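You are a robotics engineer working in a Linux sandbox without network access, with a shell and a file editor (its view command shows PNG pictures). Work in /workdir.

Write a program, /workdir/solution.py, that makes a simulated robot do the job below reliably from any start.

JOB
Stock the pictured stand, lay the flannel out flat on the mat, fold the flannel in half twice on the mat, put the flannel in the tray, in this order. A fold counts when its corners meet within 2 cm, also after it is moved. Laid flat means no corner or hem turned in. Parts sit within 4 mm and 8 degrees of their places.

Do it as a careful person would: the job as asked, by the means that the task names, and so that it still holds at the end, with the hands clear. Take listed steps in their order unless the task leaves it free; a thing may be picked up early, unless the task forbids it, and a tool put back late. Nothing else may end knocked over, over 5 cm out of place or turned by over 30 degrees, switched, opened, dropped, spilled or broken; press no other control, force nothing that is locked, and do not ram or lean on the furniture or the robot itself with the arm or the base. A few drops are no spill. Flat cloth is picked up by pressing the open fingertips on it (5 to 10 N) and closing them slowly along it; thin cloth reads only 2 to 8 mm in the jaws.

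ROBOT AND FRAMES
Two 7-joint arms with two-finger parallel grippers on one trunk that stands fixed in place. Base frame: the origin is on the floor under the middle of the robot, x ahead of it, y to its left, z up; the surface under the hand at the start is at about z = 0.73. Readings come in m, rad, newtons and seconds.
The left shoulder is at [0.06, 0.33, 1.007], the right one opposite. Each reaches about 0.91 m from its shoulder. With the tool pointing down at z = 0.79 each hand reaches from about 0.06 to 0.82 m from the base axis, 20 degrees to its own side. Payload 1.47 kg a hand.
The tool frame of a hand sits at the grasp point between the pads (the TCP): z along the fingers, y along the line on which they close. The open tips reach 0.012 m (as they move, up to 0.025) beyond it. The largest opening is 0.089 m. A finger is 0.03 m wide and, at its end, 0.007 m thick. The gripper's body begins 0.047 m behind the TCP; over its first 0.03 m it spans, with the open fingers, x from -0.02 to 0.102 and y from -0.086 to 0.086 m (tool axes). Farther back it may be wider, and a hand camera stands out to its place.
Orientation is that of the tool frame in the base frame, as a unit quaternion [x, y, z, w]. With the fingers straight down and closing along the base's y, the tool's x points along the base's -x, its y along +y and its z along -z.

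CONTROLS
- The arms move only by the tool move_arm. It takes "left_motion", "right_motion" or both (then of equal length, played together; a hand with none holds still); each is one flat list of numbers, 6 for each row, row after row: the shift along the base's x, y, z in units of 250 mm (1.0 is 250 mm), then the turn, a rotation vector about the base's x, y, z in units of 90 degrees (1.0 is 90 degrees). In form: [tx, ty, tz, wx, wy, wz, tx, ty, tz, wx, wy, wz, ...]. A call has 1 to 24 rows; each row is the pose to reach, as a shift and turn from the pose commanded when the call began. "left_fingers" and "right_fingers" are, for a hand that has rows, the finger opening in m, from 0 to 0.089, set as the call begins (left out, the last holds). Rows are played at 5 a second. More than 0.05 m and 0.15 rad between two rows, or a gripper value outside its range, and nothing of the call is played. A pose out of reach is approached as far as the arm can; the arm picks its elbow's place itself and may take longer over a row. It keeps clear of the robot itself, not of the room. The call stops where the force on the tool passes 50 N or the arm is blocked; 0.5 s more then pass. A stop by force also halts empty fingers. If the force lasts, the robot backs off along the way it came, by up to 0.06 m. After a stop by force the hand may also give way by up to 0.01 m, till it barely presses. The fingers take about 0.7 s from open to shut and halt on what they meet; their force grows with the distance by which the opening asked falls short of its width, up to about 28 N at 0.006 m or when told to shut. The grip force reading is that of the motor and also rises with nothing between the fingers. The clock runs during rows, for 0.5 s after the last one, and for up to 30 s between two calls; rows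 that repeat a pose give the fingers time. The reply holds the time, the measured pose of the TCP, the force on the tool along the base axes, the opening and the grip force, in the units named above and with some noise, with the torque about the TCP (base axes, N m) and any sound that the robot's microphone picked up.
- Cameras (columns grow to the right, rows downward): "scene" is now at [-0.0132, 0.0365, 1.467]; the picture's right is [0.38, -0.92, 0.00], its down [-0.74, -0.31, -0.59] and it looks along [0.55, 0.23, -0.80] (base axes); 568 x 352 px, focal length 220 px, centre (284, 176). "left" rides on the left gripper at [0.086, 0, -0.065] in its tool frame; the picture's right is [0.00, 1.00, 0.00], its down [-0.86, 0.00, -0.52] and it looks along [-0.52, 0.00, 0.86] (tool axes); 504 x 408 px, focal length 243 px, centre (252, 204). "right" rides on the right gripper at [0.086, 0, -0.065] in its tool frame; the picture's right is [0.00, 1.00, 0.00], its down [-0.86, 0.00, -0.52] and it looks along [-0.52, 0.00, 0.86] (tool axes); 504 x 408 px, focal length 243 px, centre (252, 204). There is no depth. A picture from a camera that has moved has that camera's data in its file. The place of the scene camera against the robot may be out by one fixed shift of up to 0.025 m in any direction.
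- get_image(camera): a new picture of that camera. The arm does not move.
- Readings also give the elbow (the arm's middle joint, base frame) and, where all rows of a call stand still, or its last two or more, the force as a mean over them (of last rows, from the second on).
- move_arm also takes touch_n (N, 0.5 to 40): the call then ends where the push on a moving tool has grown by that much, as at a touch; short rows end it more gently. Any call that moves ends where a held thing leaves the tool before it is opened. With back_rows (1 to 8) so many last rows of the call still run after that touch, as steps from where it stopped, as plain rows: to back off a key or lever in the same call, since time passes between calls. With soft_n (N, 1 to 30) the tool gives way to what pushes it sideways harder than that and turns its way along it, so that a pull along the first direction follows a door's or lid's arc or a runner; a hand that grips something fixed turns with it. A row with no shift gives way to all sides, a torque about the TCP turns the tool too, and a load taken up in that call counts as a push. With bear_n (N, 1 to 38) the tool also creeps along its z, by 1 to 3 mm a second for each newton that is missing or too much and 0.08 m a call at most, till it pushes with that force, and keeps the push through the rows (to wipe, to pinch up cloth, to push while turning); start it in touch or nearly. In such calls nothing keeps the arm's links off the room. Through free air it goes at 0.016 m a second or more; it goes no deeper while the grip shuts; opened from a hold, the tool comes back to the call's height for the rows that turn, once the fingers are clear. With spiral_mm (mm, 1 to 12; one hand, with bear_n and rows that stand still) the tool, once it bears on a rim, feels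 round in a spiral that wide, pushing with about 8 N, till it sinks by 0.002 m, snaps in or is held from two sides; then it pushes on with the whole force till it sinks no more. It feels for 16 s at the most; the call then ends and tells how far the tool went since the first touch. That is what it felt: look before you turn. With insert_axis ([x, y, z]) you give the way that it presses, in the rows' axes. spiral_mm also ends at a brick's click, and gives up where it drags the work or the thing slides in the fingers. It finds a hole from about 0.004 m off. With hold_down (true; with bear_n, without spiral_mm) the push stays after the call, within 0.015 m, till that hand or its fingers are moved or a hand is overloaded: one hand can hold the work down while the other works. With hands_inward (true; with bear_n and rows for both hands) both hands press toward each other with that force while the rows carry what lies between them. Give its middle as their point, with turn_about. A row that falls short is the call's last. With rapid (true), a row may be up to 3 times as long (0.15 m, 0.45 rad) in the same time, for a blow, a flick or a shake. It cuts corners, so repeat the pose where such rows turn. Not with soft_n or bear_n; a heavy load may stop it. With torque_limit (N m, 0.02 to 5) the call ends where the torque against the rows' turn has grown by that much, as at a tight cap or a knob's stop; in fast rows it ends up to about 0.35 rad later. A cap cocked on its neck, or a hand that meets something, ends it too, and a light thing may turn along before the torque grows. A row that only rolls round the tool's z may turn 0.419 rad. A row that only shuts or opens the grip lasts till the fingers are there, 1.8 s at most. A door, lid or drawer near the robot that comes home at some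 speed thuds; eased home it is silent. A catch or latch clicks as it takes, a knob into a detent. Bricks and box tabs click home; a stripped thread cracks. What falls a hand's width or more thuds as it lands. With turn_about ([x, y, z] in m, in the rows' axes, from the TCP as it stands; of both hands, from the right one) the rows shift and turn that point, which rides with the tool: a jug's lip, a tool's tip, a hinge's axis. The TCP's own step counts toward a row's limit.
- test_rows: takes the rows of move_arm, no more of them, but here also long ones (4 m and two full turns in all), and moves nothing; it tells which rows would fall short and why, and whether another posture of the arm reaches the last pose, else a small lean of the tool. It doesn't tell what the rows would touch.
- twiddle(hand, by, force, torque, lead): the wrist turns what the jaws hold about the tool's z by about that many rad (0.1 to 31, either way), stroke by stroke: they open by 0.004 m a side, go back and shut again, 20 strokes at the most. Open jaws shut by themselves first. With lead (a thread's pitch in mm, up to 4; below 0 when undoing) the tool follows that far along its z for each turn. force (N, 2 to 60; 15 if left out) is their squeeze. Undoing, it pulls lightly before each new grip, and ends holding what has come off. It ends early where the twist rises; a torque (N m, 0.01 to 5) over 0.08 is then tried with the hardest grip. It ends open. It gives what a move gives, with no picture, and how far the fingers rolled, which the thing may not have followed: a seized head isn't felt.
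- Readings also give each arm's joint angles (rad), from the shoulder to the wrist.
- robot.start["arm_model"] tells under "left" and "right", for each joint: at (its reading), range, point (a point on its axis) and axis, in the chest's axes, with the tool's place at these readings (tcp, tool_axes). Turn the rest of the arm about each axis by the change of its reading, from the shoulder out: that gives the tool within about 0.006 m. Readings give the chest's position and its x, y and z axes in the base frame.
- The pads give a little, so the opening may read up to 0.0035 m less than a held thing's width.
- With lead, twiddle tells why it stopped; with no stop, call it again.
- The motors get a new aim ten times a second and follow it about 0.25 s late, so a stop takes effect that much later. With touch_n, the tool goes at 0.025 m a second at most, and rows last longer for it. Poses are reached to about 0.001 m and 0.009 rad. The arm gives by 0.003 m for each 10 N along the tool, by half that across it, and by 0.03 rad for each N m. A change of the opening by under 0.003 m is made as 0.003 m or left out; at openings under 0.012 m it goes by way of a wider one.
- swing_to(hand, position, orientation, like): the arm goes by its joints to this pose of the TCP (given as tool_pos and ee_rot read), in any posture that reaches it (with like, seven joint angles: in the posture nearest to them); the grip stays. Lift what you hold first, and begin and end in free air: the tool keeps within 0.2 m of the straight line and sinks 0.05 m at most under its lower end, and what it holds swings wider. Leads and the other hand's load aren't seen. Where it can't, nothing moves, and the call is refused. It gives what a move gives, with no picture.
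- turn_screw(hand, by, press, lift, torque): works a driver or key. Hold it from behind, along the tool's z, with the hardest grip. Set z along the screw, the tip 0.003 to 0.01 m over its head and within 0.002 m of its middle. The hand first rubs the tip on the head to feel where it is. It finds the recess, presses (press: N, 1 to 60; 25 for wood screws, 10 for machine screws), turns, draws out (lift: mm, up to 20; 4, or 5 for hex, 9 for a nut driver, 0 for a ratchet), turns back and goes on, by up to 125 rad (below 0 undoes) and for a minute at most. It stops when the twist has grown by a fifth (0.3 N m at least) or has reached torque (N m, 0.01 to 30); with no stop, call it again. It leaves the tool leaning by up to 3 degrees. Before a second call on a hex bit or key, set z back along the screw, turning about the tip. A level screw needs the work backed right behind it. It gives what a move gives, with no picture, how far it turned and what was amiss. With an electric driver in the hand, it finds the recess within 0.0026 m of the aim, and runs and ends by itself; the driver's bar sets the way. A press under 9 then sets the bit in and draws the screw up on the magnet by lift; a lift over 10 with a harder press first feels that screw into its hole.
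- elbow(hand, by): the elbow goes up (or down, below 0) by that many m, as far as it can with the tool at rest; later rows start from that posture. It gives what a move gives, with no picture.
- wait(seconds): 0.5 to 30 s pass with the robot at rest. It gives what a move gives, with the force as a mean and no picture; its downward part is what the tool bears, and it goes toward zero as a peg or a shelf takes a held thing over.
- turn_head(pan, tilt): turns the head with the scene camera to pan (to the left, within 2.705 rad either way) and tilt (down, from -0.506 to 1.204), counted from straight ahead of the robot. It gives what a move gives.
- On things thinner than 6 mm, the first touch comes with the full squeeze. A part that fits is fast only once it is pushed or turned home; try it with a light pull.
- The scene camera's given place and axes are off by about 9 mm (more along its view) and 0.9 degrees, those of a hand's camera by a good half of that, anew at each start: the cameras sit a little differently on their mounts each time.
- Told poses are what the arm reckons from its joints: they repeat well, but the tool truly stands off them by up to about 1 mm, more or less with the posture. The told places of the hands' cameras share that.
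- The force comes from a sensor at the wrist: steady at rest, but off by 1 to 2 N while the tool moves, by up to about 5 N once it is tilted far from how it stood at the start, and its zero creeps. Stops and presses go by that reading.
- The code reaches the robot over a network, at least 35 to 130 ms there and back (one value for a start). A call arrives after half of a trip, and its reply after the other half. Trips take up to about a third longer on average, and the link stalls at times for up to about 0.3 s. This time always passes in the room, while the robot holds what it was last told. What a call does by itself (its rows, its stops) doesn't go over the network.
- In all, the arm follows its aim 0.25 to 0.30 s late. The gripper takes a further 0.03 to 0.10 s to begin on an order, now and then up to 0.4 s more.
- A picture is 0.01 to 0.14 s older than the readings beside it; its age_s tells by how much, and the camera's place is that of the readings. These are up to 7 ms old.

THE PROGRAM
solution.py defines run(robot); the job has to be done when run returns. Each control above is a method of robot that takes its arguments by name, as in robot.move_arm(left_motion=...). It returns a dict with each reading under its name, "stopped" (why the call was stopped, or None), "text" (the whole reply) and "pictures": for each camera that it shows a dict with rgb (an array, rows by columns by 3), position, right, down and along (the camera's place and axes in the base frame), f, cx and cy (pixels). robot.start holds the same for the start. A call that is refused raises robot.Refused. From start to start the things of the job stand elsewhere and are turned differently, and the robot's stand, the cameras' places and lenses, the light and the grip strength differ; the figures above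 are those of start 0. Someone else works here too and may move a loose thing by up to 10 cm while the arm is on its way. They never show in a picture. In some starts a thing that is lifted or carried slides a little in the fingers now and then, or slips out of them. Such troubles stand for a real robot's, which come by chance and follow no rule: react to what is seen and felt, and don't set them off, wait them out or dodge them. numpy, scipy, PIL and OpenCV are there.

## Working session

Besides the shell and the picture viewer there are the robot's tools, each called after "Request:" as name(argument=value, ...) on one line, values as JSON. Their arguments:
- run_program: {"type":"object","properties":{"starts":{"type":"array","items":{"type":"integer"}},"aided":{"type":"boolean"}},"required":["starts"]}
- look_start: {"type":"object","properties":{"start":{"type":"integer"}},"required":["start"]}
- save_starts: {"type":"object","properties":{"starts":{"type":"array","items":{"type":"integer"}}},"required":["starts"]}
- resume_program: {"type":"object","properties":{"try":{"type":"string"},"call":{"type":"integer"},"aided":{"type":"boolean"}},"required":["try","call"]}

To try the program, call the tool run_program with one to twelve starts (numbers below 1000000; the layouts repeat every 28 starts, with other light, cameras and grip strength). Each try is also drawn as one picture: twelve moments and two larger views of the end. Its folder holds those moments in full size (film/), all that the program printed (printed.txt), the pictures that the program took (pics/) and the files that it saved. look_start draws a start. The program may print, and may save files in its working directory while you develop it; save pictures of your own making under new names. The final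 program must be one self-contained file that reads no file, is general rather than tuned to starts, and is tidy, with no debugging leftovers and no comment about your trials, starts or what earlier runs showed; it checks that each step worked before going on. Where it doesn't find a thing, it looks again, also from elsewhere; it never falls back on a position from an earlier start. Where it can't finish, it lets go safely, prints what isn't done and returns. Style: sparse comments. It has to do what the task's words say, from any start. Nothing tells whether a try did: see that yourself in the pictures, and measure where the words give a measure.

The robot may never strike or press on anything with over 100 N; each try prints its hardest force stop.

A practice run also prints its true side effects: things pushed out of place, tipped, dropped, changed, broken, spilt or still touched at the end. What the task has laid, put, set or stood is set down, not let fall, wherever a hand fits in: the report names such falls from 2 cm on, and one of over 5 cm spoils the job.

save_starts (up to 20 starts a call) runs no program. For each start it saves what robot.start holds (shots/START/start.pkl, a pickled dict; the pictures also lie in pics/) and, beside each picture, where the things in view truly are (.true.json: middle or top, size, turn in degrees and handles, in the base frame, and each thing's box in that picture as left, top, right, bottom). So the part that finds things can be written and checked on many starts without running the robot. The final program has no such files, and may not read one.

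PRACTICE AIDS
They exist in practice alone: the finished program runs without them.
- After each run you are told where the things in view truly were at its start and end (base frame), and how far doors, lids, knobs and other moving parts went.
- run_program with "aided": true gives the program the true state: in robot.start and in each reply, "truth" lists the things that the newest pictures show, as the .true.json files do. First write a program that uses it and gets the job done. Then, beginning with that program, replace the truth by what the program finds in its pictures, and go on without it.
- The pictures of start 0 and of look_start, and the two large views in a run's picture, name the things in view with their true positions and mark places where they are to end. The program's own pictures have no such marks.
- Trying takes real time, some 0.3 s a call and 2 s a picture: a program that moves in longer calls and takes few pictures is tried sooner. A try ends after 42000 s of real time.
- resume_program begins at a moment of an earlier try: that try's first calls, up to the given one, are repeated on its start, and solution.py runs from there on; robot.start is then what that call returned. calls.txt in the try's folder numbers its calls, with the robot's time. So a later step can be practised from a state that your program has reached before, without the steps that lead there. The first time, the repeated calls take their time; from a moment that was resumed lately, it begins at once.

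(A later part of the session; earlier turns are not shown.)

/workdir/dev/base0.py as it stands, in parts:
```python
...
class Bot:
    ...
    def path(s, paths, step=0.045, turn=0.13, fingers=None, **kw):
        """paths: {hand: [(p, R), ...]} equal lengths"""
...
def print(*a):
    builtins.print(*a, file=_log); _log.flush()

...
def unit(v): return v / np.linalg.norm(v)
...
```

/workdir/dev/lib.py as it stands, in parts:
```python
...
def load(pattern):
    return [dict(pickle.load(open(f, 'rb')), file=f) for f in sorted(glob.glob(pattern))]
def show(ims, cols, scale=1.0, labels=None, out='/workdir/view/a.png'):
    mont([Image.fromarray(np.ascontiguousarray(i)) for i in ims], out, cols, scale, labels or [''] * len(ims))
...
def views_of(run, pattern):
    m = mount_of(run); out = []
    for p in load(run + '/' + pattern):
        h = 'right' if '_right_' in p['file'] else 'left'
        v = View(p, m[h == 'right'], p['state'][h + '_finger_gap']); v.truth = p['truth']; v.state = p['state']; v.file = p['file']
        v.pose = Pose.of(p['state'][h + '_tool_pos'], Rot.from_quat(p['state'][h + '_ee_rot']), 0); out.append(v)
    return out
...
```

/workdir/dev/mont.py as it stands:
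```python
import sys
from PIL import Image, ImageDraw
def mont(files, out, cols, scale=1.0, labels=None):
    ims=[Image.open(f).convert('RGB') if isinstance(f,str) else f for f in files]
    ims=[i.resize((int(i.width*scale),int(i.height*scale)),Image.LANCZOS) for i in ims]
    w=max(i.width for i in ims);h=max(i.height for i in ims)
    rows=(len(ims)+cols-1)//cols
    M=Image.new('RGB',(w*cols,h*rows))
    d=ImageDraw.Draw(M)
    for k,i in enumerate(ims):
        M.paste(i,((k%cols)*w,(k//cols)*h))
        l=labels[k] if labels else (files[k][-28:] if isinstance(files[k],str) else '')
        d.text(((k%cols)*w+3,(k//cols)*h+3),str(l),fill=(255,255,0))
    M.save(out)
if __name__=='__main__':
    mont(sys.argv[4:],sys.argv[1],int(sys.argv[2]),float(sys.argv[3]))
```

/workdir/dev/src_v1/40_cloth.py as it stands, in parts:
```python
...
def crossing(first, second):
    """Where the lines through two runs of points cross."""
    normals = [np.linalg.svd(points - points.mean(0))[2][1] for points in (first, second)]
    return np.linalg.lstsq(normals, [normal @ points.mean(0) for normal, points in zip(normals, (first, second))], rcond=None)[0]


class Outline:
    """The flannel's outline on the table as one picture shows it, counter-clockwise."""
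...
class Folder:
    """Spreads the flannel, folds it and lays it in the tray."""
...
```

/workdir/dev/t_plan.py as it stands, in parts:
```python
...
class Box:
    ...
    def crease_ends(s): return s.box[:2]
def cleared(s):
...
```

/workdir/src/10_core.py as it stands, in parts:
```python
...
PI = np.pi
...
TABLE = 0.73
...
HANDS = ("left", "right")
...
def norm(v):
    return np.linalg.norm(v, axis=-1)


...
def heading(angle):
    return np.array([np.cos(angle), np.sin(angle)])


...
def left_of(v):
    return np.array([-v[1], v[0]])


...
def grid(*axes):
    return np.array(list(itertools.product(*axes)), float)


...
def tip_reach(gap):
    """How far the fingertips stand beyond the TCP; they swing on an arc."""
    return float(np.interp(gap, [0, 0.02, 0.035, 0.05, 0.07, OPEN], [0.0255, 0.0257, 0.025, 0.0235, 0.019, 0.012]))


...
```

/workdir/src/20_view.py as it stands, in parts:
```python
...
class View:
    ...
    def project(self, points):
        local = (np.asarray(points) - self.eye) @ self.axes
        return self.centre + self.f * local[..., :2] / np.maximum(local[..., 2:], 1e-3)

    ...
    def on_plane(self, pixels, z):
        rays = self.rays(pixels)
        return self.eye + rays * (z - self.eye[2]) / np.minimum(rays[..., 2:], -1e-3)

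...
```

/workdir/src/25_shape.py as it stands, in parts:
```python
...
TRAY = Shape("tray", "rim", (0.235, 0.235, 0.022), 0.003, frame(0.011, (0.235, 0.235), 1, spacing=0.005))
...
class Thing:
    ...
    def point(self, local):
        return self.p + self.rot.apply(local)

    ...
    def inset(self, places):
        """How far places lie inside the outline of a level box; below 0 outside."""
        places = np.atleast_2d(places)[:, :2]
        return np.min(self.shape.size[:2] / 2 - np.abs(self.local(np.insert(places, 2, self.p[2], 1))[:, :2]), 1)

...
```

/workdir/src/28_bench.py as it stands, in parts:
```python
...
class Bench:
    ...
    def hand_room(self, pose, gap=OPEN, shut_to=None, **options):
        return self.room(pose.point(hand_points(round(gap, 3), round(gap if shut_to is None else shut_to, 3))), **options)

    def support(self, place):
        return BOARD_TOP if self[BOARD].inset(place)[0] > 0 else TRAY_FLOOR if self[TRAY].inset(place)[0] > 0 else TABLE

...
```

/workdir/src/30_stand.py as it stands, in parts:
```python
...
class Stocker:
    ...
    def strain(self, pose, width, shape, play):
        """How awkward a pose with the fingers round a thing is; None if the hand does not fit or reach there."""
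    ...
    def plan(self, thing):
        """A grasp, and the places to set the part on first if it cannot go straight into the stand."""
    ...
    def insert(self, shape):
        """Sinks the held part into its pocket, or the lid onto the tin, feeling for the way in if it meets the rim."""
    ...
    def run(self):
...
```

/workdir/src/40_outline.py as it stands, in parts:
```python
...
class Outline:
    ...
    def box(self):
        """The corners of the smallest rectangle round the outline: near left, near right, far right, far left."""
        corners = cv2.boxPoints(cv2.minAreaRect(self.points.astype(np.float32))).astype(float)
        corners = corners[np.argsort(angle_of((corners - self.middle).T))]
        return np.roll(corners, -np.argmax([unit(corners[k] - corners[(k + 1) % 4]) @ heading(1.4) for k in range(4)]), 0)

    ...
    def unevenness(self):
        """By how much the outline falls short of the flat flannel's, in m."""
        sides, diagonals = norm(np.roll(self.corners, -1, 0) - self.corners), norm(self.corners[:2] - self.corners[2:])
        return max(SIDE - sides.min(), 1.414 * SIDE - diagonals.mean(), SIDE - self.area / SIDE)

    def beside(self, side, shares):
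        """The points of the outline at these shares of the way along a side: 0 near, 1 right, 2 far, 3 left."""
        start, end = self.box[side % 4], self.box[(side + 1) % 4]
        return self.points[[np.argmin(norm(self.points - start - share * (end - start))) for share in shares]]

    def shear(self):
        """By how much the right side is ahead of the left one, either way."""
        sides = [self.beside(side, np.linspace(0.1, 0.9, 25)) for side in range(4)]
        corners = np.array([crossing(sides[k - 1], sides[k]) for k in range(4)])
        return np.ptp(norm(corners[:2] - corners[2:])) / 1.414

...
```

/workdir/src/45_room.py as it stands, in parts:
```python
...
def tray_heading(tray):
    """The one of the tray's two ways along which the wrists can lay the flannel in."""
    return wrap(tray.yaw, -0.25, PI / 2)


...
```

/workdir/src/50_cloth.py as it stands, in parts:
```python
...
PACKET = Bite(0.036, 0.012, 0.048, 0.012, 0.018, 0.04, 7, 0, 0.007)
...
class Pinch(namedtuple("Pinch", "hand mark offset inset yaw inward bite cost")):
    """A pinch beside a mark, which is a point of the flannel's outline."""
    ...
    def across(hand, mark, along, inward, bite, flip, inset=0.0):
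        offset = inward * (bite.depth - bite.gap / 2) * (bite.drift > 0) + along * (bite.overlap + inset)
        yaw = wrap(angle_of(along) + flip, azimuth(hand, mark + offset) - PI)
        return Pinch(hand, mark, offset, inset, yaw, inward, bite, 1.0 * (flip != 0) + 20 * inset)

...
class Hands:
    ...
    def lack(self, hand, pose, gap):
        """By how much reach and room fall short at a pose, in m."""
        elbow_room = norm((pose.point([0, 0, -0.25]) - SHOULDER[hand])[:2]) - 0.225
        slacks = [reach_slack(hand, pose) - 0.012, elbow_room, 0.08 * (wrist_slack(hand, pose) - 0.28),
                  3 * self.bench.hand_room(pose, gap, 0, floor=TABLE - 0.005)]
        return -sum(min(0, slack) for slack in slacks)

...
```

```bash
cd /workdir && cat > dev/t_restow.py <<'E'
import sys; sys.path.insert(0,'/workdir/dev')
from t_plan import *
for s in map(int, sys.argv[1:] or (0,3,6,10,14,19,22,26)):
    b=cleared(s); f=Folder(b); tray=b[TRAY]; h=tray_heading(tray)
    for dx in (0,-.01):
        o=Box(tray.p[:2]+dx*heading(h),h,.172,.172); marks=o.crease_ends(); along=unit(marks[1]-marks[0]); out=[]
        for hand,mark,side in zip(HANDS,marks,(1,-1)):
            for flip in (0,PI):
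                p=Pinch.across(hand,mark,side*along,left_of(along),PACKET,flip)
                pose=p.pose(b.support(p.held)+.005)
                swept = pose.point(grid((-0.017, 0, 0.017), np.linspace(-1, 1, 9) * (p.bite.gap / 2 + 0.009), [tip_reach(0)]))
                out.append('%s%d strain %.1f lack %.3f room %.3f tray %.3f'%(hand[0],flip>0,f.strain(p),f.lack(hand,pose,p.bite.gap),b.hand_room(pose,p.bite.gap,0,floor=TABLE-.005),tray.inset(swept).min()))
        builtins.print(s,dx,' | '.join(out))
E
python3 dev/t_restow.py; grep -n "TRAY" src/25_shape.py; sed -n 1,110p src/25_shape.py
```

```text
0 0 l0 strain inf lack 0.016 room -0.005 tray 0.011 | l1 strain inf lack 0.016 room -0.005 tray 0.011 | r0 strain inf lack 0.016 room -0.005 tray 0.011 | r1 strain inf lack 0.016 room -0.005 tray 0.011
0 -0.01 l0 strain inf lack 0.017 room -0.006 tray 0.001 | l1 strain inf lack 0.017 room -0.006 tray 0.001 | r0 strain inf lack 0.017 room -0.006 tray 0.001 | r1 strain inf lack 0.017 room -0.006 tray 0.001
3 0 l0 strain inf lack 0.016 room -0.005 tray 0.011 | l1 strain inf lack 0.016 room -0.005 tray 0.011 | r0 strain inf lack 0.016 room -0.005 tray 0.011 | r1 strain inf lack 0.016 room -0.005 tray 0.011
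3 -0.01 l0 strain inf lack 0.017 room -0.006 tray 0.001 | l1 strain inf lack 0.017 room -0.006 tray 0.001 | r0 strain inf lack 0.017 room -0.006 tray 0.001 | r1 strain inf lack 0.017 room -0.006 tray 0.001
6 0 l0 strain inf lack 0.016 room -0.005 tray 0.011 | l1 strain inf lack 0.016 room -0.005 tray 0.011 | r0 strain inf lack 0.016 room -0.005 tray 0.011 | r1 strain inf lack 0.016 room -0.005 tray 0.011
6 -0.01 l0 strain inf lack 0.017 room -0.006 tray 0.001 | l1 strain inf lack 0.017 room -0.006 tray 0.001 | r0 strain inf lack 0.017 room -0.006 tray 0.001 | r1 strain inf lack 0.017 room -0.006 tray 0.001
10 0 l0 strain inf lack 0.016 room -0.005 tray 0.011 | l1 strain inf lack 0.016 room -0.005 tray 0.011 | r0 strain inf lack 0.016 room -0.005 tray 0.011 | r1 strain inf lack 0.016 room -0.005 tray 0.011
10 -0.01 l0 strain inf lack 0.017 room -0.006 tray 0.001 | l1 strain inf lack 0.017 room -0.006 tray 0.001 | r0 strain inf lack 0.017 room -0.006 tray 0.001 | r1 strain inf lack 0.017 room -0.006 tray 0.001
14 0 l0 strain inf lack 0.016 room -0.005 tray 0.011 | l1 strain inf lack 0.016 room -0.005 tray 0.011 | r0 strain inf lack 0.016 room -0.005 tray 0.011 | r1 strain inf lack 0.016 room -0.005 tray 0.011
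14 -0.01 l0 strain inf lack 0.017 room -0.006 tray 0.001 | l1 strain inf lack 0.017 room -0.006 tray 0.001 | r0 strain inf lack 0.017 room -0.006 tray 0.001 | r1 strain inf lack 0.017 room -0.006 tray 0.001
19 0 l0 strain inf lack 0.016 room -0.005 tray 0.011 | l1 strain inf lack 0.016 room -0.005 tray 0.011 | r0 strain inf lack 0.016 room -0.005 tray 0.011 | r1 strain inf lack 0.016 room -0.005 tray 0.011
19 -0.01 l0 strain inf lack 0.017 room -0.006 tray 0.001 | l1 strain inf lack 0.017 room -0.006 tray 0.001 | r0 strain inf lack 0.017 room -0.006 tray 0.001 | r1 strain inf lack 0.017 room -0.006 tray 0.001
22 0 l0 strain inf lack 0.016 room -0.005 tray 0.011 | l1 strain inf lack 0.016 room -0.005 tray 0.011 | r0 strain inf lack 0.016 room -0.005 tray 0.011 | r1 strain inf lack 0.016 room -0.005 tray 0.011
22 -0.01 l0 strain inf lack 0.017 room -0.006 tray 0.001 | l1 strain inf lack 0.017 room -0.006 tray 0.001 | r0 strain inf lack 0.017 room -0.006 tray 0.001 | r1 strain inf lack 0.017 room -0.006 tray 0.001
26 0 l0 strain inf lack 0.016 room -0.005 tray 0.011 | l1 strain inf lack 0.016 room -0.005 tray 0.011 | r0 strain inf lack 0.016 room -0.005 tray 0.011 | r1 strain inf lack 0.016 room -0.005 tray 0.011
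26 -0.01 l0 strain inf lack 0.017 room -0.006 tray 0.001 | l1 strain inf lack 0.017 room -0.006 tray 0.001 | r0 strain inf lack 0.017 room -0.006 tray 0.001 | r1 strain inf lack 0.017 room -0.006 tray 0.001
48:TRAY = Shape("tray", "rim", (0.235, 0.235, 0.022), 0.003, frame(0.011, (0.235, 0.235), 1, spacing=0.005))
# ---------------------------------------------------------------- rigid things

def line(a, b, face, other_face, rounding=0.0, spacing=0.003):
    """Samples of an edge; each row holds a point, the tangent, the normals of the two faces, the rounding and whether it is sunken."""
    a, b = np.asarray(a, float), np.asarray(b, float)
    count = max(2, round(norm(b - a) / spacing))
    return np.array([vec(a + (b - a) * (k + 0.5) / count, unit(b - a), face, other_face, rounding, 0) for k in range(count)])


def ring(z, radius, cap, wall=1.0, x=0.0):
    return np.array([vec(vec(x, 0) + radius * heading(a), z, left_of(heading(a)), 0, cap * UP, wall * heading(a), 0, 0, wall < 0)
                     for a in np.arange(0, 2 * PI, 0.003 / radius)])


def frame(z, size, cap, wall=1.0, x=0.0, **options):
    corners = np.array([[1, 1], [-1, 1], [-1, -1], [1, -1]]) * np.asarray(size) / 2 + [x, 0]
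    return np.vstack([line(vec(a, z), vec(b, z), cap * UP, vec(wall * left_of(unit(a - b)), 0), **options)
                      for a, b in zip(corners, np.roll(corners, -1, 0))])


def posts(low, high, size, **options):
    return np.vstack([line(vec(corner * size / 2, low), vec(corner * size / 2, high), (corner[0], 0, 0), (0, corner[1], 0), **options)
                      for corner in grid((-1, 1), (-1, 1))])


class Shape:
    """A box, disc, rim or tent with the edges that pictures show of it; berth is the room that a hand leaves it."""

    def __init__(self, name, form, size, berth, *edges):
        self.name, self.form, self.size, self.berth, self.edges = name, form, np.array(size), berth, np.vstack(edges)


POCKET_X = {"tin": -0.056, "block": 0.009, "rouge": 0.0675}
POCKET_DEPTH = 0.014
STAND = Shape("stand", "box", (0.19, 0.08, 0.022), 0.0015,
              frame(0.011, (0.19, 0.08), 1, spacing=0.005), ring(0.011, 0.0265, 1, 0, POCKET_X["tin"]),
              frame(0.011, (0.0355, 0.0515), 1, 0, POCKET_X["block"]), frame(0.011, (0.0235, 0.0235), 1, 0, POCKET_X["rouge"]))
TIN = Shape("tin", "disc", (0.052, 0.052, 0.032), 0.003,
            ring(0.016, 0.0245, 1), ring(0.011, 0.023, 1, -1), ring(0.0083, 0.026, 0), ring(-0.0157, 0.0255, -1))
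LID = Shape("lid", "disc", (0.055, 0.055, 0.011), 0.003, ring(0.0056, 0.0255, 1), ring(-0.0055, 0.027, -1))
BLOCK = Shape("block", "box", (0.034, 0.05, 0.038), 0.003,
              frame(0.0137, (0.0245, 0.0407), 1, rounding=0.004), posts(-0.008, 0.0137, (0.0245, 0.0407), rounding=0.004),
              frame(-0.019, (0.034, 0.0497), -1), frame(-0.011, (0.032, 0.05), 0))
ROUGE = Shape("rouge", "box", (0.022, 0.022, 0.055), 0.003,
              frame(0.027, (0.0213, 0.0213), 1), frame(-0.027, (0.0213, 0.0213), -1), posts(-0.027, 0.027, (0.0213, 0.0213)))
BOARD = Shape("board", "box", (0.33, 0.21, 0.01), 0.001, frame(0.005, (0.33, 0.21), 1, spacing=0.005))
MAT = Shape("mat", "box", (0.41, 0.44, 0.0), 0.0, frame(0, (0.41, 0.44), 1, spacing=0.005))
TRAY = Shape("tray", "rim", (0.235, 0.235, 0.022), 0.003, frame(0.011, (0.235, 0.235), 1, spacing=0.005))
LEAFLET = Shape("leaflet", "tent", (0.193, 0.42, 0.265), 0.009, frame(-0.1325, (0.193, 0.42), 1))
PARTS = (TIN, LID, BLOCK, ROUGE)


class Thing:
    """A shape with the place of its middle and its turn; score is the share of its edges that the pictures showed."""

    def __init__(self, shape, p, rot, score=0.0):
        self.shape, self.p, self.rot, self.score = shape, np.array(p, float), rot, score

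    @property
    def axis(self):
        return self.rot.apply(UP)

    @property
    def tilt(self):
        return np.arccos(np.clip(self.axis[2], -1, 1))

    @property
    def level(self):
        return np.abs(self.rot.as_matrix()[2]).max() > 0.99999

    @property
    def yaw(self):
        return angle_of(self.rot.apply([1, 0, 0]))

    def point(self, local):
        return self.p + self.rot.apply(local)

    def local(self, points):
        return self.rot.apply(points - self.p, inverse=True)

    def inside(self, other):
        """This thing in the frame of a pose or of another thing."""
        return Thing(self.shape, other.rot.apply(self.p - other.p, inverse=True), other.rot.inv() * self.rot, self.score)

    def carried_by(self, other):
        return Thing(self.shape, other.point(self.p), other.rot * self.rot, self.score)

    def hull(self):
        if self.shape.form == "disc":
            return self.point([vec(heading(a), z) * self.shape.size / 2 for a in np.arange(16) * PI / 8 for z in (-1, 1)])
        return self.point(grid(np.linspace(-1, 1, 9 if self.shape is STAND else 3), (-1, 0, 1), (-1, 1)) * self.shape.size / 2)

    def distance(self, points):
        """How far points are from the surface; below 0 inside."""
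        local, half = self.local(points), self.shape.size / 2
        over = np.abs(local) - half
        if self.shape.form == "disc":
            over = np.column_stack([norm(local[:, :2]) - half[0], over[:, 2]])
        elif self.shape.form == "rim":
            over = np.column_stack([np.abs(over[:, :2].max(1) + 0.006) - 0.006, over[:, 2]])
        elif self.shape.form == "tent":
            over[:, 0] += (local[:, 2] + half[2]) * half[0] / (2 * half[2])
        return norm(np.maximum(over, 0)) + np.minimum(over.max(1), 0)

    def inset(self, places):
        """How far places lie inside the outline of a level box; below 0 outside."""
        places = np.atleast_2d(places)[:, :2]
        return np.min(self.shape.size[:2] / 2 - np.abs(self.local(np.insert(places, 2, self.p[2], 1))[:, :2]), 1)

    def edges_in(self, view):
```

```bash
cd /workdir && grep -h -c -i "smooth\|stroke" runs/045_*/log.txt | tr '\n' ' '; grep -i -B2 -A3 "smooth\|stroke" runs/045_start29*/log.txt | cut -c1-220 | head -60; grep -n "def smooth" -A32 dev/src_v4/50_cloth.py 2>/dev/null | head -60; ls dev
```

```text
4 4 4 0 0 28 4 12 0 8 8 18 runs/045_start293/log.txt-outline 0.984 uneven 14.0 [0.3376 0.3379] open 0.98 top 0.745  own 262,15,2 584,36,1 574,368,1 271,339,1
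runs/045_start293/log.txt-STEP lay the flannel out flat -> 0 t=354
runs/045_start293/log.txt:stroke left 0.2 c3[33, -11, 1] -2.3 [-0.216   0.0578]
runs/045_start293/log.txt:stroke right 0.24 c0[6, 2, 2] -0.74 [ 0. -0.]
runs/045_start293/log.txt:stroke left 0.41 c1[-10, 5, 1] -2.3 [ 0.2155 -0.0597]
runs/045_start293/log.txt:stroke left 0.3 c2[-1, 0, 1] -0.72 [0. 0.]
runs/045_start293/log.txt-outline 0.987 uneven 19.0 [0.3374 0.3382] open 0.98 top 0.744  own 255,18,1 578,44,1 566,373,1 265,342,1
runs/045_start293/log.txt-STEP lay the flannel out flat -> 0 t=399
runs/045_start293/log.txt-spot [-0.0281 -0.0191] Spot(middle=array([0.4221, 0.1757]), way=array([-1.,  0.]), run_up=np.float64(0.052807336947660974))
--
runs/045_start293/log.txt-outline 1.013 uneven 0.4 [0.3405 0.3401] open 1.0 top 0.744  own 588,-1,1 260,9,14 260,341,12 586,330,13
runs/045_start293/log.txt-STEP lay the flannel out flat -> 0 t=474
runs/045_start293/log.txt:stroke left 0.18 c2[5, -3, 12] -2.38 [-0.1414  0.0028]
runs/045_start293/log.txt:stroke right 0.23 c1[10, 6, 14] -0.8 [ 0. -0.]
runs/045_start293/log.txt:stroke right 0.42 c0[-2, 1, 1] -2.37 [ 0.2112 -0.0734]
runs/045_start293/log.txt:stroke left 0.31 c3[-9, -8, 13] -0.8 [0. 0.]
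runs/045_start293/log.txt-outline 1.014 uneven 0.1 [0.3401 0.3408] open 0.98 top 0.743  own 626,34,1 299,40,13 294,372,11 622,367,12
runs/045_start293/log.txt-STEP lay the flannel out flat -> 1 t=522
runs/045_start293/log.txt-plan 0.45 Spot(middle=array([0.4268, 0.1577]), way=array([0., 1.]), run_up=0.11) [(array([0.628 , 0.2009]), np.float64(-6.3)), (array([0.2908, 0.205 ]), np.float64(-0.01))]
--
runs/045_start293/log.txt-outline 1.006 uneven 2.5 [0.3382 0.3396] open 0.98 top 0.743  own 626,34,1 299,40,13 294,372,11 622,367,12
runs/045_start293/log.txt-STEP fold the flannel once -> 0 t=580
runs/045_start293/log.txt:stroke left 0.16 c2[3, -1, 11] -2.36 [-0.  0.]
runs/045_start293/log.txt:stroke right 0.25 c1[11, 5, 13] -0.8 [ 0. -0.]
runs/045_start293/log.txt:stroke left 0.97 c0[-2, 1, 1] -2.36 [ 0.6355 -0.3551]
runs/045_start293/log.txt:stroke left 0.32 c3[-8, -4, 12] -0.79 [0. 0.]
runs/045_start293/log.txt-outline 1.002 uneven 9.4 [0.3407 0.3394] open 0.98 top 0.743  own 651,62,1 329,67,13 322,399,10 649,397,12
runs/045_start293/log.txt-STEP lay the flannel out flat -> 1 t=628
runs/045_start293/log.txt-plan 12 Spot(middle=array([0.4268, 0.1577]), way=array([0., 1.]), run_up=0.11) None
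--
runs/045_start293/log.txt-outline 0.992 uneven 10.8 [0.3385 0.3372] open 0.98 top 0.743  own 651,62,1 329,67,13 322,399,10 649,397,12
runs/045_start293/log.txt-STEP fold the flannel once -> 0 t=643
runs/045_start293/log.txt:stroke left 0.17 c2[3, -2, 10] -2.36 [-0.  0.]
runs/045_start293/log.txt:stroke right 0.27 c1[11, 5, 13] -0.79 [ 0. -0.]
runs/045_start293/log.txt:stroke left 5.52 c0[-4, 1, 1] -2.36 [ 0.7767 -0.216 ]
runs/045_start293/log.txt:stroke left 0.34 c3[-7, -2, 12] -0.79 [0. 0.]
runs/045_start293/log.txt-outline 1.003 uneven 8.8 [0.3402 0.3395] open 0.98 top 0.743  own 651,62,1 329,65,13 322,399,10 650,397,11
runs/045_start293/log.txt-STEP lay the flannel out flat -> 1 t=680
runs/045_start293/log.txt-plan 12 Spot(middle=array([0.4268, 0.1577]), way=array([0., 1.]), run_up=0.11) None
--
runs/045_start293/log.txt-outline 0.995 uneven 9.6 [0.3385 0.3374] open 0.98 top 0.743  own 651,62,1 329,65,13 322,399,10 650,397,11
runs/045_start293/log.txt-STEP fold the flannel once -> 0 t=696
runs/045_start293/log.txt:stroke left 0.17 c2[3, -2, 10] -2.36 [-0.  0.]
runs/045_start293/log.txt:stroke right 0.27 c1[11, 3, 13] -0.78 [ 0. -0.]
runs/045_start293/log.txt:stroke left 5.57 c0[-4, 1, 1] -2.36 [ 0.7764 -0.2172]
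runs/045_start293/log.txt:stroke left 0.34 c3[-6, -3, 11] -0.79 [0. 0.]
runs/045_start293/log.txt-outline 0.915 uneven 28.5 [0.339  0.3346] open 0.93 top 0.757  own 651,97,4 352,99,13 352,431,9 671,421,13
runs/045_start293/log.txt-STEP lay the flannel out flat -> 0 t=735
runs/045_start293/log.txt-spot [-0.0281 -0.0191] Spot(middle=array([0.4221, 0.1757]), way=array([-1.,  0.]), run_up=np.float64(0.052807336947660974))
--
runs/045_start293/log.txt-outline 1.017 uneven 0.3 [0.3421 0.3414] open 1.0 top 0.742  own 593,-7,1 262,10,11 274,345,8 604,327,11
runs/045_start293/log.txt-STEP lay the flannel out flat -> 0 t=806
runs/045_start293/log.txt:stroke left 0.18 c2[2, -2, 8] -2.4 [-0.0672  0.074 ]
runs/045_start293/log.txt:stroke right 0.23 c1[8, 4, 11] -0.84 [ 0. -0.]
runs/045_start293/log.txt:stroke right 0.47 c0[-2, 4, 1] -2.41 [ 0.2747 -0.1567]
runs/045_start293/log.txt:stroke left 0.31 c3[-9, -3, 11] -0.83 [0. 0.]
runs/045_start293/log.txt-outline 1.019 uneven -1.3 [0.3401 0.3412] open 1.0 top 0.742  own 629,23,1 297,36,11 307,371,8 636,357,11
runs/045_start293/log.txt-STEP lay the flannel out flat -> 1 t=855
runs/045_start293/log.txt-plan 0.51 Spot(middle=array([0.4268, 0.1577]), way=array([0., 1.]), run_up=0.11) [(array([0.638 , 0.1902]), np.float64(-6.32)), (array([0.3008, 0.2033]), np.float64(-0.04))]
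--
418:    def smooth(self, outline):
419-        """Strokes each corner outward with the shut fingertips, just clear of the cloth, so that none stays curled up."""
420-        strokes = {hand: [] for hand in HANDS}
421-        for corner in outline.box:
422-            way, options = unit(corner - outline.middle), []
423-            for hand, flip in itertools.product(HANDS, (-PI / 2, PI / 2)):
424-                yaw = wrap(angle_of(way) + flip, azimuth(hand, corner) - PI)
425-                route, cost = self.routes({hand: [Stop(corner + way * ahead, self.bench.support(corner - 0.02 * way) - TABLE + up, yaw)
426-                                                  for ahead, up in ((-0.06, 0.04), (-0.055, 0.005), (-0.035, 0.0035), (0.004, 0.0035), (0.008, 0.04))]}, way)
427-                options.append((cost + 0.05 * abs(yaw + PI / 2) + 0.5 * norm(corner - SHOULDER[hand][:2]), hand, route[hand]))
428-            cost, hand, route = min(options, key=lambda option: option[0])
429-            dbg("stroke", hand, round(cost, 2), corner_truth(corner), round(route[2].yaw, 2), route[3].lean)
430-            strokes[hand] += [route] if cost < 4 else []
431-        for hand in HANDS:
432-            if strokes[hand]:
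433-                self.bench.park(other_hand(hand))
434-            for route in strokes[hand]:
435-                if self.bench.travel(hand, route[0], fingers=0):
436-                    self.rig.go(hand, route[1], step=0.012, rest=1)
437-                    self.rig.go(hand, *route[2:], step=0.008, rest=1)
438-
439-    def spread(self, outline):
440-        """One step toward a flat flannel: a hem is taken and laid afresh or, once it lies open, the corners are smoothed."""
441-        self.smoothed = not self.smoothed and outline.unevenness() < 0.028 and self.is_on_mat(outline)
442-        if self.smoothed:
443-            self.smooth(outline)
444-            return
445-        spot = self.spot(PI, SIDE, SIDE, 0.08)
446-        dbg("spot", spot.middle - self.bench[MAT].p[:2], spot)
447-        self.passes += 1
448-        pinches = self.choose(outline, spot)
449-        if pinches is None:
450-            self.draw(outline)
base0.py
build.sh
corners.py
cu.py
curl.py
devtools.py
eval_parts.py
exp_c1.py
exp_c2.py
exp_c3.py
exp_c4.py
exp_cloth.py
exp_l1.py
exp_l2.py
exp_l3.py
exp_l4.py
exp_l5.py
exp_l6.py
exp_l7.py
exp_l8.py
exp_l9.py
exp_s2.py
exp_stock.py
exp_survey.py
f1.py
f2.py
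f3.py
flats.py
hist.py
lab.py
lab_a.py
lab_b.py
lab_c.py
layers.py
lg.sh
lib.py
mont.py
ortho.py
packs.py
plan_pic.py
pm.py
rooms.py
shear.py
src_v1
src_v2
src_v3
src_v4
src_v5
src_v5b
src_v6
strip.py
sub.py
t_block.py
t_choose.py
t_cloth.py
t_elbow.py
t_flip.py
t_flip2.py
t_mat.py
t_plan.py
t_restow.py
t_stand.py
tops.py
tune.py
z2.sh
zoom.py
zt.py
```

```bash
cd /workdir && cat dev/cu.py | head -30; for r in 045_start280 048_start331 048_start325 045_start298; do echo $r; ls runs/$r | grep -E "dbgshut|take_both|dbghigh" | tail -22 | tr '\n' ' '; echo; done
```

```text
"""cu.py hand tags runs...: bright close-ups between the jaws"""
import pickle, cv2, numpy as np, glob, sys
rows=[]; tags=sys.argv[2].split(',')
for r in sys.argv[3:]:
    ims=[]
    for t in tags:
        fs=sorted(glob.glob('/workdir/runs/%s*/p*%s_dbg%s.pkl'%(r,sys.argv[1],t.split(':')[0]))); k=int(t.split(':')[1]) if ':' in t else 0
        im=pickle.load(open(fs[k],'rb'))['rgb'][170:330,190:314].astype(np.float32)/255 if len(fs)>k else np.zeros((160,124,3))
        im=(np.clip(im*1.3,0,1)**0.5*255).astype(np.uint8); w=min(240,1600//len(tags))
        im=cv2.resize(im,(w,int(w*1.3)),interpolation=cv2.INTER_CUBIC); cv2.putText(im,r+' '+t,(4,14),0,.45,(255,255,0),1); ims.append(im)
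    rows.append(np.hstack(ims))
cv2.imwrite('/workdir/view/a.png',np.vstack(rows)[...,::-1])
045_start280
p266_right_dbgshut.pkl p278_left_dbgshut.pkl p304_left_dbgshut.pkl p320_right_dbgshut.pkl p367_left_take_both.pkl p368_right_take_both.pkl p375_left_dbgshut.pkl p376_right_dbgshut.pkl p379_left_dbghigh.pkl p380_right_dbghigh.pkl p399_left_take_both.pkl p400_right_take_both.pkl p408_left_dbgshut.pkl p417_right_dbgshut.pkl p426_right_dbgshut.pkl p429_left_dbghigh.pkl p430_right_dbghigh.pkl p458_left_dbgshut.pkl p480_right_dbgshut.pkl 
048_start331
p496_left_dbgshut.pkl p510_right_dbgshut.pkl p539_left_dbgshut.pkl p557_right_dbgshut.pkl p581_left_take_both.pkl p582_right_take_both.pkl p589_left_dbgshut.pkl p590_right_dbgshut.pkl p593_left_dbghigh.pkl p594_right_dbghigh.pkl p613_left_take_both.pkl p614_right_take_both.pkl p622_left_dbgshut.pkl p632_right_dbgshut.pkl p635_left_dbghigh.pkl p636_right_dbghigh.pkl p659_left_take_both.pkl p660_right_take_both.pkl p668_left_dbgshut.pkl p669_right_dbgshut.pkl p675_left_dbghigh.pkl p676_right_dbghigh.pkl 
048_start325
p404_right_take_both.pkl p412_left_dbgshut.pkl p413_right_dbgshut.pkl p419_left_dbghigh.pkl p420_right_dbghigh.pkl p447_left_dbgshut.pkl p462_right_dbgshut.pkl p494_left_dbgshut.pkl p516_right_dbgshut.pkl p545_left_dbgshut.pkl p561_right_dbgshut.pkl p592_right_dbgshut.pkl p607_left_dbgshut.pkl p636_right_dbgshut.pkl p649_left_dbgshut.pkl p672_left_take_both.pkl p673_right_take_both.pkl p680_left_dbgshut.pkl p681_right_dbgshut.pkl p692_right_dbgshut.pkl p695_left_dbghigh.pkl p696_right_dbghigh.pkl 
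045_start298
p359_left_dbgshut.pkl p372_right_dbgshut.pkl p425_left_dbgshut.pkl p441_right_dbgshut.pkl p488_left_take_both.pkl p489_right_take_both.pkl p496_left_dbgshut.pkl p497_right_dbgshut.pkl p500_left_dbghigh.pkl p501_right_dbghigh.pkl p520_left_take_both.pkl p521_right_take_both.pkl p529_left_dbgshut.pkl p538_right_dbgshut.pkl p541_left_dbghigh.pkl p542_right_dbghigh.pkl p566_left_take_both.pkl p567_right_take_both.pkl p575_left_dbgshut.pkl p576_right_dbgshut.pkl p582_left_dbghigh.pkl p583_right_dbghigh.pkl 
```

```bash
cd /workdir && cat > dev/f2pics.py <<'E'
"""f2pics.py run...: the left hand's view before and at the crease pinch of fold 2, and the right's at its first pinch"""
import sys; sys.path.insert(0,'/workdir/dev')
from lib import *
ims=[];lab=[]
def crop(p,box,w=200):
    im=p['rgb'][box[0]:box[1],box[2]:box[3]].astype(np.float32)/255
    return cv2.resize((np.clip(im*1.25,0,1)**0.6*255).astype(np.uint8),(w,w),interpolation=cv2.INTER_CUBIC)
for r in sys.argv[1:]:
    fs=sorted(glob.glob('runs/%s/p*.pkl'%r))
    for i,f in enumerate(fs[:-3]):
        if 'left_take_both' in f and 'left_dbgshut' in fs[i+2] and 'right_dbgshut' in fs[i+3]:
            a,b,c=(pickle.load(open(x,'rb')) for x in (f,fs[i+2],fs[i+3]))
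            if not .45<a['truth']['flannel']['lies_open']<.56: continue
            ims+=[crop(b,(150,330,162,342)),crop(c,(150,330,162,342))]
            lab+=['%s L%.1f'%(r[-3:],1000*b['state']['left_finger_gap']),'R%.1f'%(1000*c['state']['right_finger_gap'])]
show(ims,8,1,lab)
E
python3 dev/f2pics.py $(cd runs; ls -d 045_* 048_*)
```

```text
Traceback (most recent call last):
  File "/workdir/dev/f2pics.py", line 13, in <module>
    if not .45<a['truth']['flannel']['lies_open']<.56: continue
               ~~~~~~~~~~^^^^^^^^^^^
KeyError: 'flannel'
```

```bash
cd /workdir && sed -i "s/if not .45<a\['truth'\]\['flannel'\]\['lies_open'\]<.56: continue/if not any(.4<x['truth'].get('flannel',{}).get('lies_open',0)<.56 for x in (a,b,c)): continue/" dev/f2pics.py && python3 dev/f2pics.py $(cd runs; ls -d 045_* 048_*)
```

```text
(no output)
```

View /workdir/view/a.png

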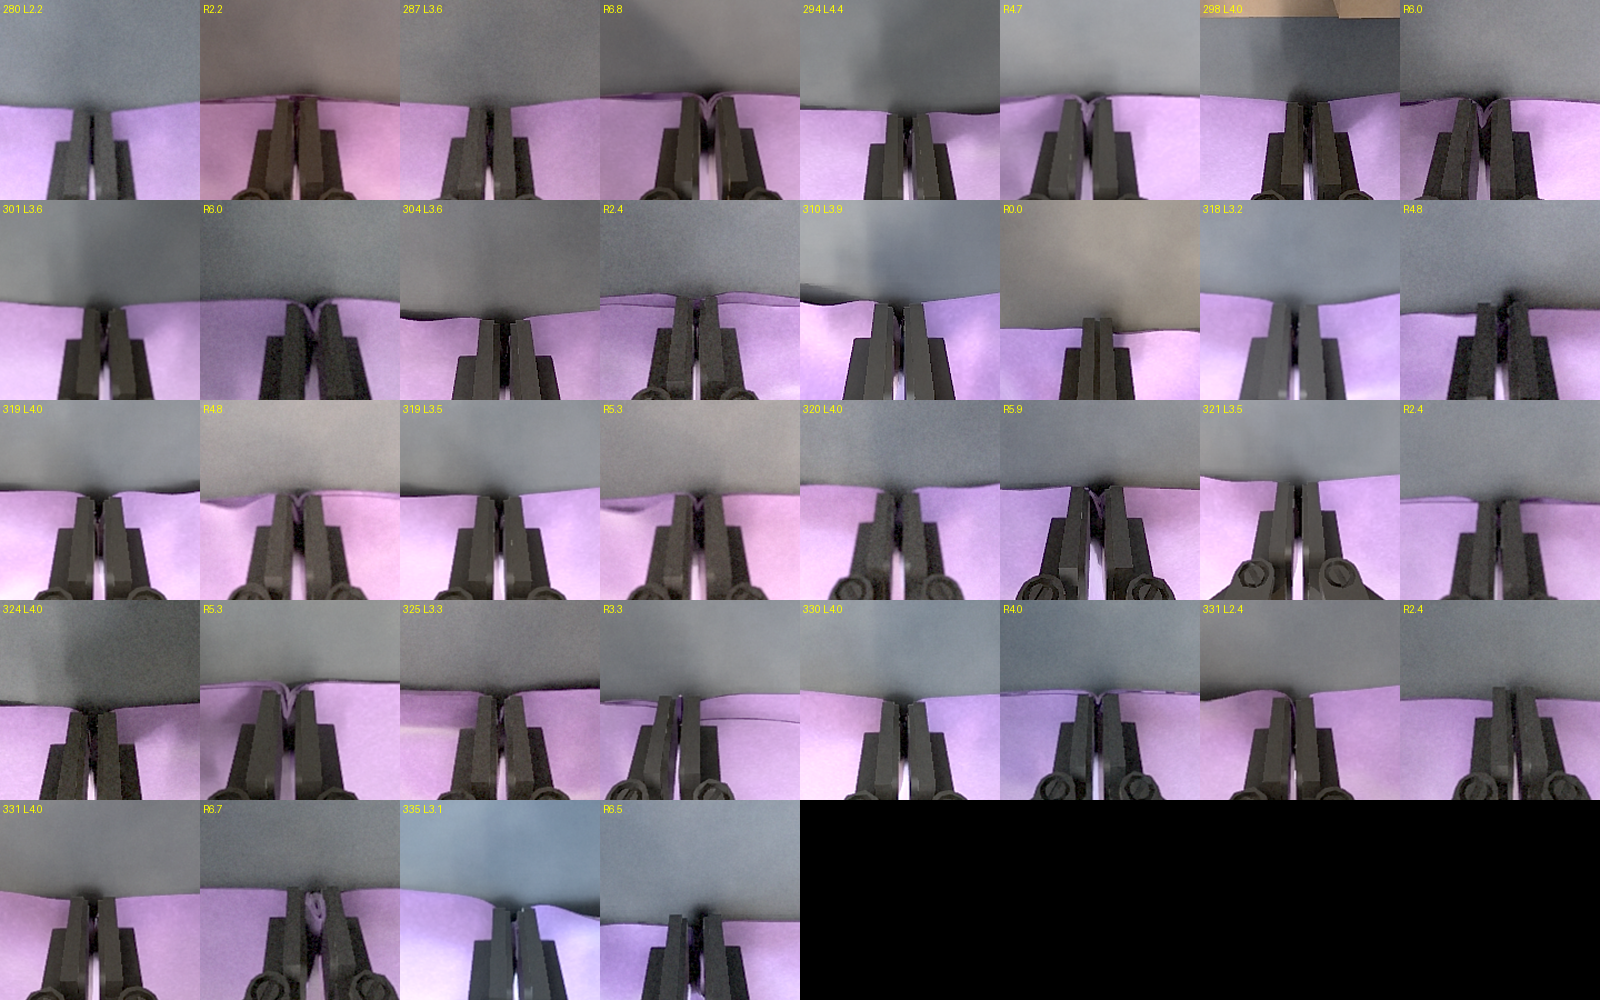

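```bash
cd /workdir && cat > dev/t_ret.py <<'E'
"""t_ret.py run...: corner retreat from the outline against the truth"""
import sys; sys.path.insert(0,'/workdir/dev')
from lib import *
rows=[]
for r in sys.argv[1:]:
    for v in views_of('runs/'+r,'p*_left_view_of.pkl'):
        T=v.truth.get('flannel')
        if not T or T['lies_open']<.94 or v.picture['by'][1]!='run' or norm(v.eye[:2]-T['centre'][:2])>.15: continue
        o=Outline(v,T['centre'][:2],.9,.002)
        if not o.whole or o.unevenness()>.022: continue
        sides=[o.beside(s,np.linspace(.12,.88,25)) for s in range(4)]
        ideal=np.array([crossing(sides[k-1],sides[k]) for k in range(4)])
        c=np.array(T['own_corners']); out=[]
        for k in range(4):
            j=np.argmin(norm(c[:,:2]-ideal[k])); w=unit(ideal[k]-o.middle)
            seen=v.on_plane(v.project(c[j]),o.plan.z)[:2]
            near=o.points[norm(o.points-ideal[k])<.05]
            m=((ideal[k]-near)@w).min()
            rows.append((m,(ideal[k]-c[j,:2])@w,c[j,2]-.73,(ideal[k]-seen)@w))
            out.append('c%d m%3.0f t%3.0f z%2.0f'%(j,1000*m,1000*rows[-1][1],1000*rows[-1][2]))
        print(r[-3:],v.file.split('/')[-1][:4],'u%2.0f sh%2.0f'%(1000*o.unevenness(),1000*o.shear()),' | '.join(out))
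np.save('/tmp/ret.npy',rows)
E
python3 dev/t_ret.py $(cd runs; ls -d 048_* 045_* | grep -v -E "327|293|307") 2>&1 | tail -70
```

```text
280 p336 u 0 sh 5 c2 m -0 t  2 z11 | c1 m  6 t  3 z 2 | c0 m  3 t  2 z 1 | c3 m  4 t  9 z12
280 p359 u 1 sh 4 c2 m  0 t  3 z11 | c1 m  6 t  3 z 2 | c0 m  3 t  1 z 1 | c3 m  3 t  7 z10
283 p373 u18 sh 1 c1 m  2 t  5 z 8 | c0 m  3 t  5 z10 | c3 m 22 t 34 z 1 | c2 m -4 t -5 z 4
283 p396 u12 sh 3 c1 m  2 t  4 z 8 | c0 m  1 t  3 z10 | c3 m 13 t 27 z 1 | c2 m -4 t -5 z 4
287 p435 u 3 sh 8 c3 m  5 t  4 z 1 | c0 m  2 t  8 z11 | c1 m -2 t  0 z 7 | c2 m  3 t  1 z 1
287 p454 u 2 sh 8 c3 m  5 t  4 z 1 | c0 m  1 t  7 z11 | c1 m -1 t -0 z 5 | c2 m  3 t  1 z 1
294 p283 u 9 sh 1 c1 m  1 t  3 z 8 | c0 m -3 t -1 z 7 | c3 m  3 t  4 z 5 | c2 m  3 t  3 z 6
294 p302 u 9 sh 2 c1 m  1 t  3 z 8 | c0 m -3 t -1 z 6 | c3 m  3 t  3 z 5 | c2 m  3 t  3 z 6
298 p318 u 5 sh 6 c2 m  0 t  3 z 9 | c1 m  7 t  7 z 2 | c0 m  3 t  2 z 1 | c3 m -1 t  3 z13
298 p388 u 4 sh 3 c2 m  1 t  2 z 9 | c1 m  4 t  4 z 1 | c0 m  5 t  3 z 1 | c3 m  2 t  2 z 5
298 p414 u 3 sh 3 c2 m  1 t  2 z 9 | c1 m  5 t  4 z 1 | c0 m  6 t  4 z 1 | c3 m  2 t  2 z 5
298 p457 u 1 sh 5 c3 m  2 t  1 z 1 | c0 m  3 t  8 z12 | c1 m  1 t  5 z11 | c2 m  2 t  0 z 1
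298 p480 u-1 sh 6 c3 m  2 t  1 z 1 | c0 m  3 t  8 z11 | c1 m  0 t  5 z11 | c2 m  2 t  0 z 1
301 p342 u 1 sh 1 c1 m  2 t  5 z10 | c0 m  1 t  5 z10 | c3 m  3 t  2 z 1 | c2 m  1 t -0 z 2
301 p368 u 4 sh 1 c1 m  0 t  2 z 9 | c0 m  0 t  4 z 9 | c3 m  3 t  2 z 1 | c2 m  2 t  1 z 2
301 p414 u-1 sh 1 c2 m -1 t  1 z10 | c3 m -1 t  6 z15 | c0 m  4 t  4 z 1 | c1 m  4 t  3 z 1
301 p437 u 1 sh 2 c2 m -1 t  1 z 8 | c3 m  2 t  9 z13 | c0 m  3 t  3 z 1 | c1 m  3 t  2 z 1
304 p413 u16 sh11 c3 m  3 t 15 z 1 | c0 m  3 t  2 z 3 | c1 m 14 t 26 z22 | c2 m  3 t  1 z 1
304 p468 u16 sh11 c3 m  3 t 15 z 1 | c0 m  3 t  2 z 3 | c1 m 12 t 27 z22 | c2 m  3 t  1 z 1
304 p511 u 1 sh 2 c2 m -0 t  6 z16 | c1 m  6 t  6 z 1 | c0 m  1 t  1 z 5 | c3 m  4 t  7 z12
304 p537 u 1 sh 2 c2 m  0 t  3 z11 | c1 m  6 t  5 z 1 | c0 m -0 t  1 z 5 | c3 m  3 t  5 z10
310 p398 u14 sh 1 c2 m  0 t  2 z14 | c1 m 13 t 22 z 1 | c0 m  1 t -0 z 1 | c3 m  6 t  3 z 1
310 p438 u14 sh 4 c3 m  7 t  6 z 1 | c2 m -3 t -5 z 2 | c1 m 13 t 13 z 1 | c0 m  2 t -0 z 3
310 p610 u22 sh 0 c1 m  8 t 14 z18 | c2 m  6 t  4 z 3 | c3 m  3 t 10 z14 | c0 m  1 t  0 z 6
310 p659 u10 sh 3 c0 m  3 t  2 z 3 | c3 m 12 t  9 z 1 | c2 m  2 t  5 z 7 | c1 m  6 t  2 z 1
318 p389 u 7 sh 5 c3 m  3 t  8 z12 | c0 m  1 t  3 z11 | c1 m  7 t 15 z14 | c2 m  4 t  4 z 2
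319 p356 u21 sh17 c3 m  1 t 13 z 1 | c0 m -4 t -5 z 5 | c1 m 22 t 27 z13 | c2 m  9 t  8 z 1
319 p396 u12 sh14 c3 m  1 t 12 z 1 | c0 m -1 t  0 z 7 | c1 m  8 t 16 z16 | c2 m  4 t  3 z 1
319 p667 u12 sh 3 c3 m -1 t  3 z12 | c2 m  3 t  5 z 9 | c1 m 13 t 27 z 1 | c0 m  2 t  2 z 2
320 p340 u 7 sh 2 c3 m  9 t 10 z 2 | c0 m  1 t  6 z12 | c1 m  4 t  3 z 2 | c2 m  5 t  3 z 1
321 p318 u14 sh13 c3 m  7 t 20 z 1 | c0 m  3 t  1 z 1 | c1 m  7 t  8 z 5 | c2 m  3 t  1 z 1
321 p359 u 2 sh 3 c2 m  0 t  2 z12 | c1 m  2 t  5 z 9 | c0 m  2 t  1 z 1 | c3 m  3 t  6 z12
321 p599 u20 sh 1 c2 m -2 t  1 z13 | c1 m  3 t  6 z10 | c0 m  3 t  2 z 1 | c3 m 25 t 49 z23
321 p640 u14 sh 1 c1 m  3 t  2 z 1 | c0 m  7 t  4 z 1 | c3 m 15 t 36 z28 | c2 m -0 t  1 z 8
321 p678 u11 sh 1 c2 m  0 t  2 z10 | c1 m  3 t  4 z 7 | c0 m  7 t  5 z 1 | c3 m 14 t 28 z27
324 p263 u 2 sh 6 c1 m -2 t  1 z 9 | c0 m  0 t  5 z10 | c3 m  6 t 11 z13 | c2 m  2 t  1 z 1
325 p257 u14 sh 8 c3 m  7 t  8 z 1 | c0 m -8 t -2 z11 | c1 m  7 t  9 z 5 | c2 m  5 t  3 z 1
325 p300 u-2 sh 4 c2 m  1 t  4 z13 | c1 m  4 t  5 z 1 | c0 m -2 t  2 z 7 | c3 m  5 t  5 z 7
325 p622 u18 sh 5 c3 m  6 t  7 z 1 | c0 m -1 t  8 z14 | c1 m  3 t  4 z 1 | c2 m  6 t  4 z 1
325 p665 u 9 sh 0 c2 m  2 t  5 z12 | c1 m -2 t  7 z14 | c0 m  5 t  4 z 1 | c3 m  4 t  4 z 8
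330 p280 u17 sh12 c3 m  7 t 19 z 1 | c0 m  5 t  5 z 1 | c1 m 18 t 29 z20 | c2 m  1 t -1 z 1
330 p324 u 7 sh 6 c1 m 12 t  7 z-5 | c0 m  7 t 10 z 9 | c3 m  1 t  6 z14 | c2 m -1 t  1 z12
330 p364 u 1 sh 2 c2 m  0 t  2 z 9 | c3 m -2 t  1 z 9 | c0 m  5 t  3 z 1 | c1 m  4 t 10 z18
331 p297 u11 sh12 c3 m  5 t 16 z 1 | c0 m  3 t  1 z 1 | c1 m  5 t  9 z10 | c2 m  3 t  0 z 1
331 p337 u10 sh 9 c2 m  2 t  6 z15 | c1 m 10 t  8 z 1 | c0 m  2 t  2 z 1 | c3 m  6 t  7 z 5
331 p573 u 2 sh 2 c0 m -0 t  2 z10 | c1 m  1 t  5 z11 | c2 m  6 t  4 z 1 | c3 m  3 t  5 z 9
335 p357 u 7 sh 0 c3 m  0 t -2 z 1 | c0 m -5 t -9 z 1 | c1 m  7 t  5 z 1 | c2 m  0 t  4 z11
335 p697 u18 sh 6 c2 m -1 t -1 z 3 | c3 m 10 t  6 z14 | c0 m  3 t  2 z 2 | c1 m 18 t 32 z 1
```

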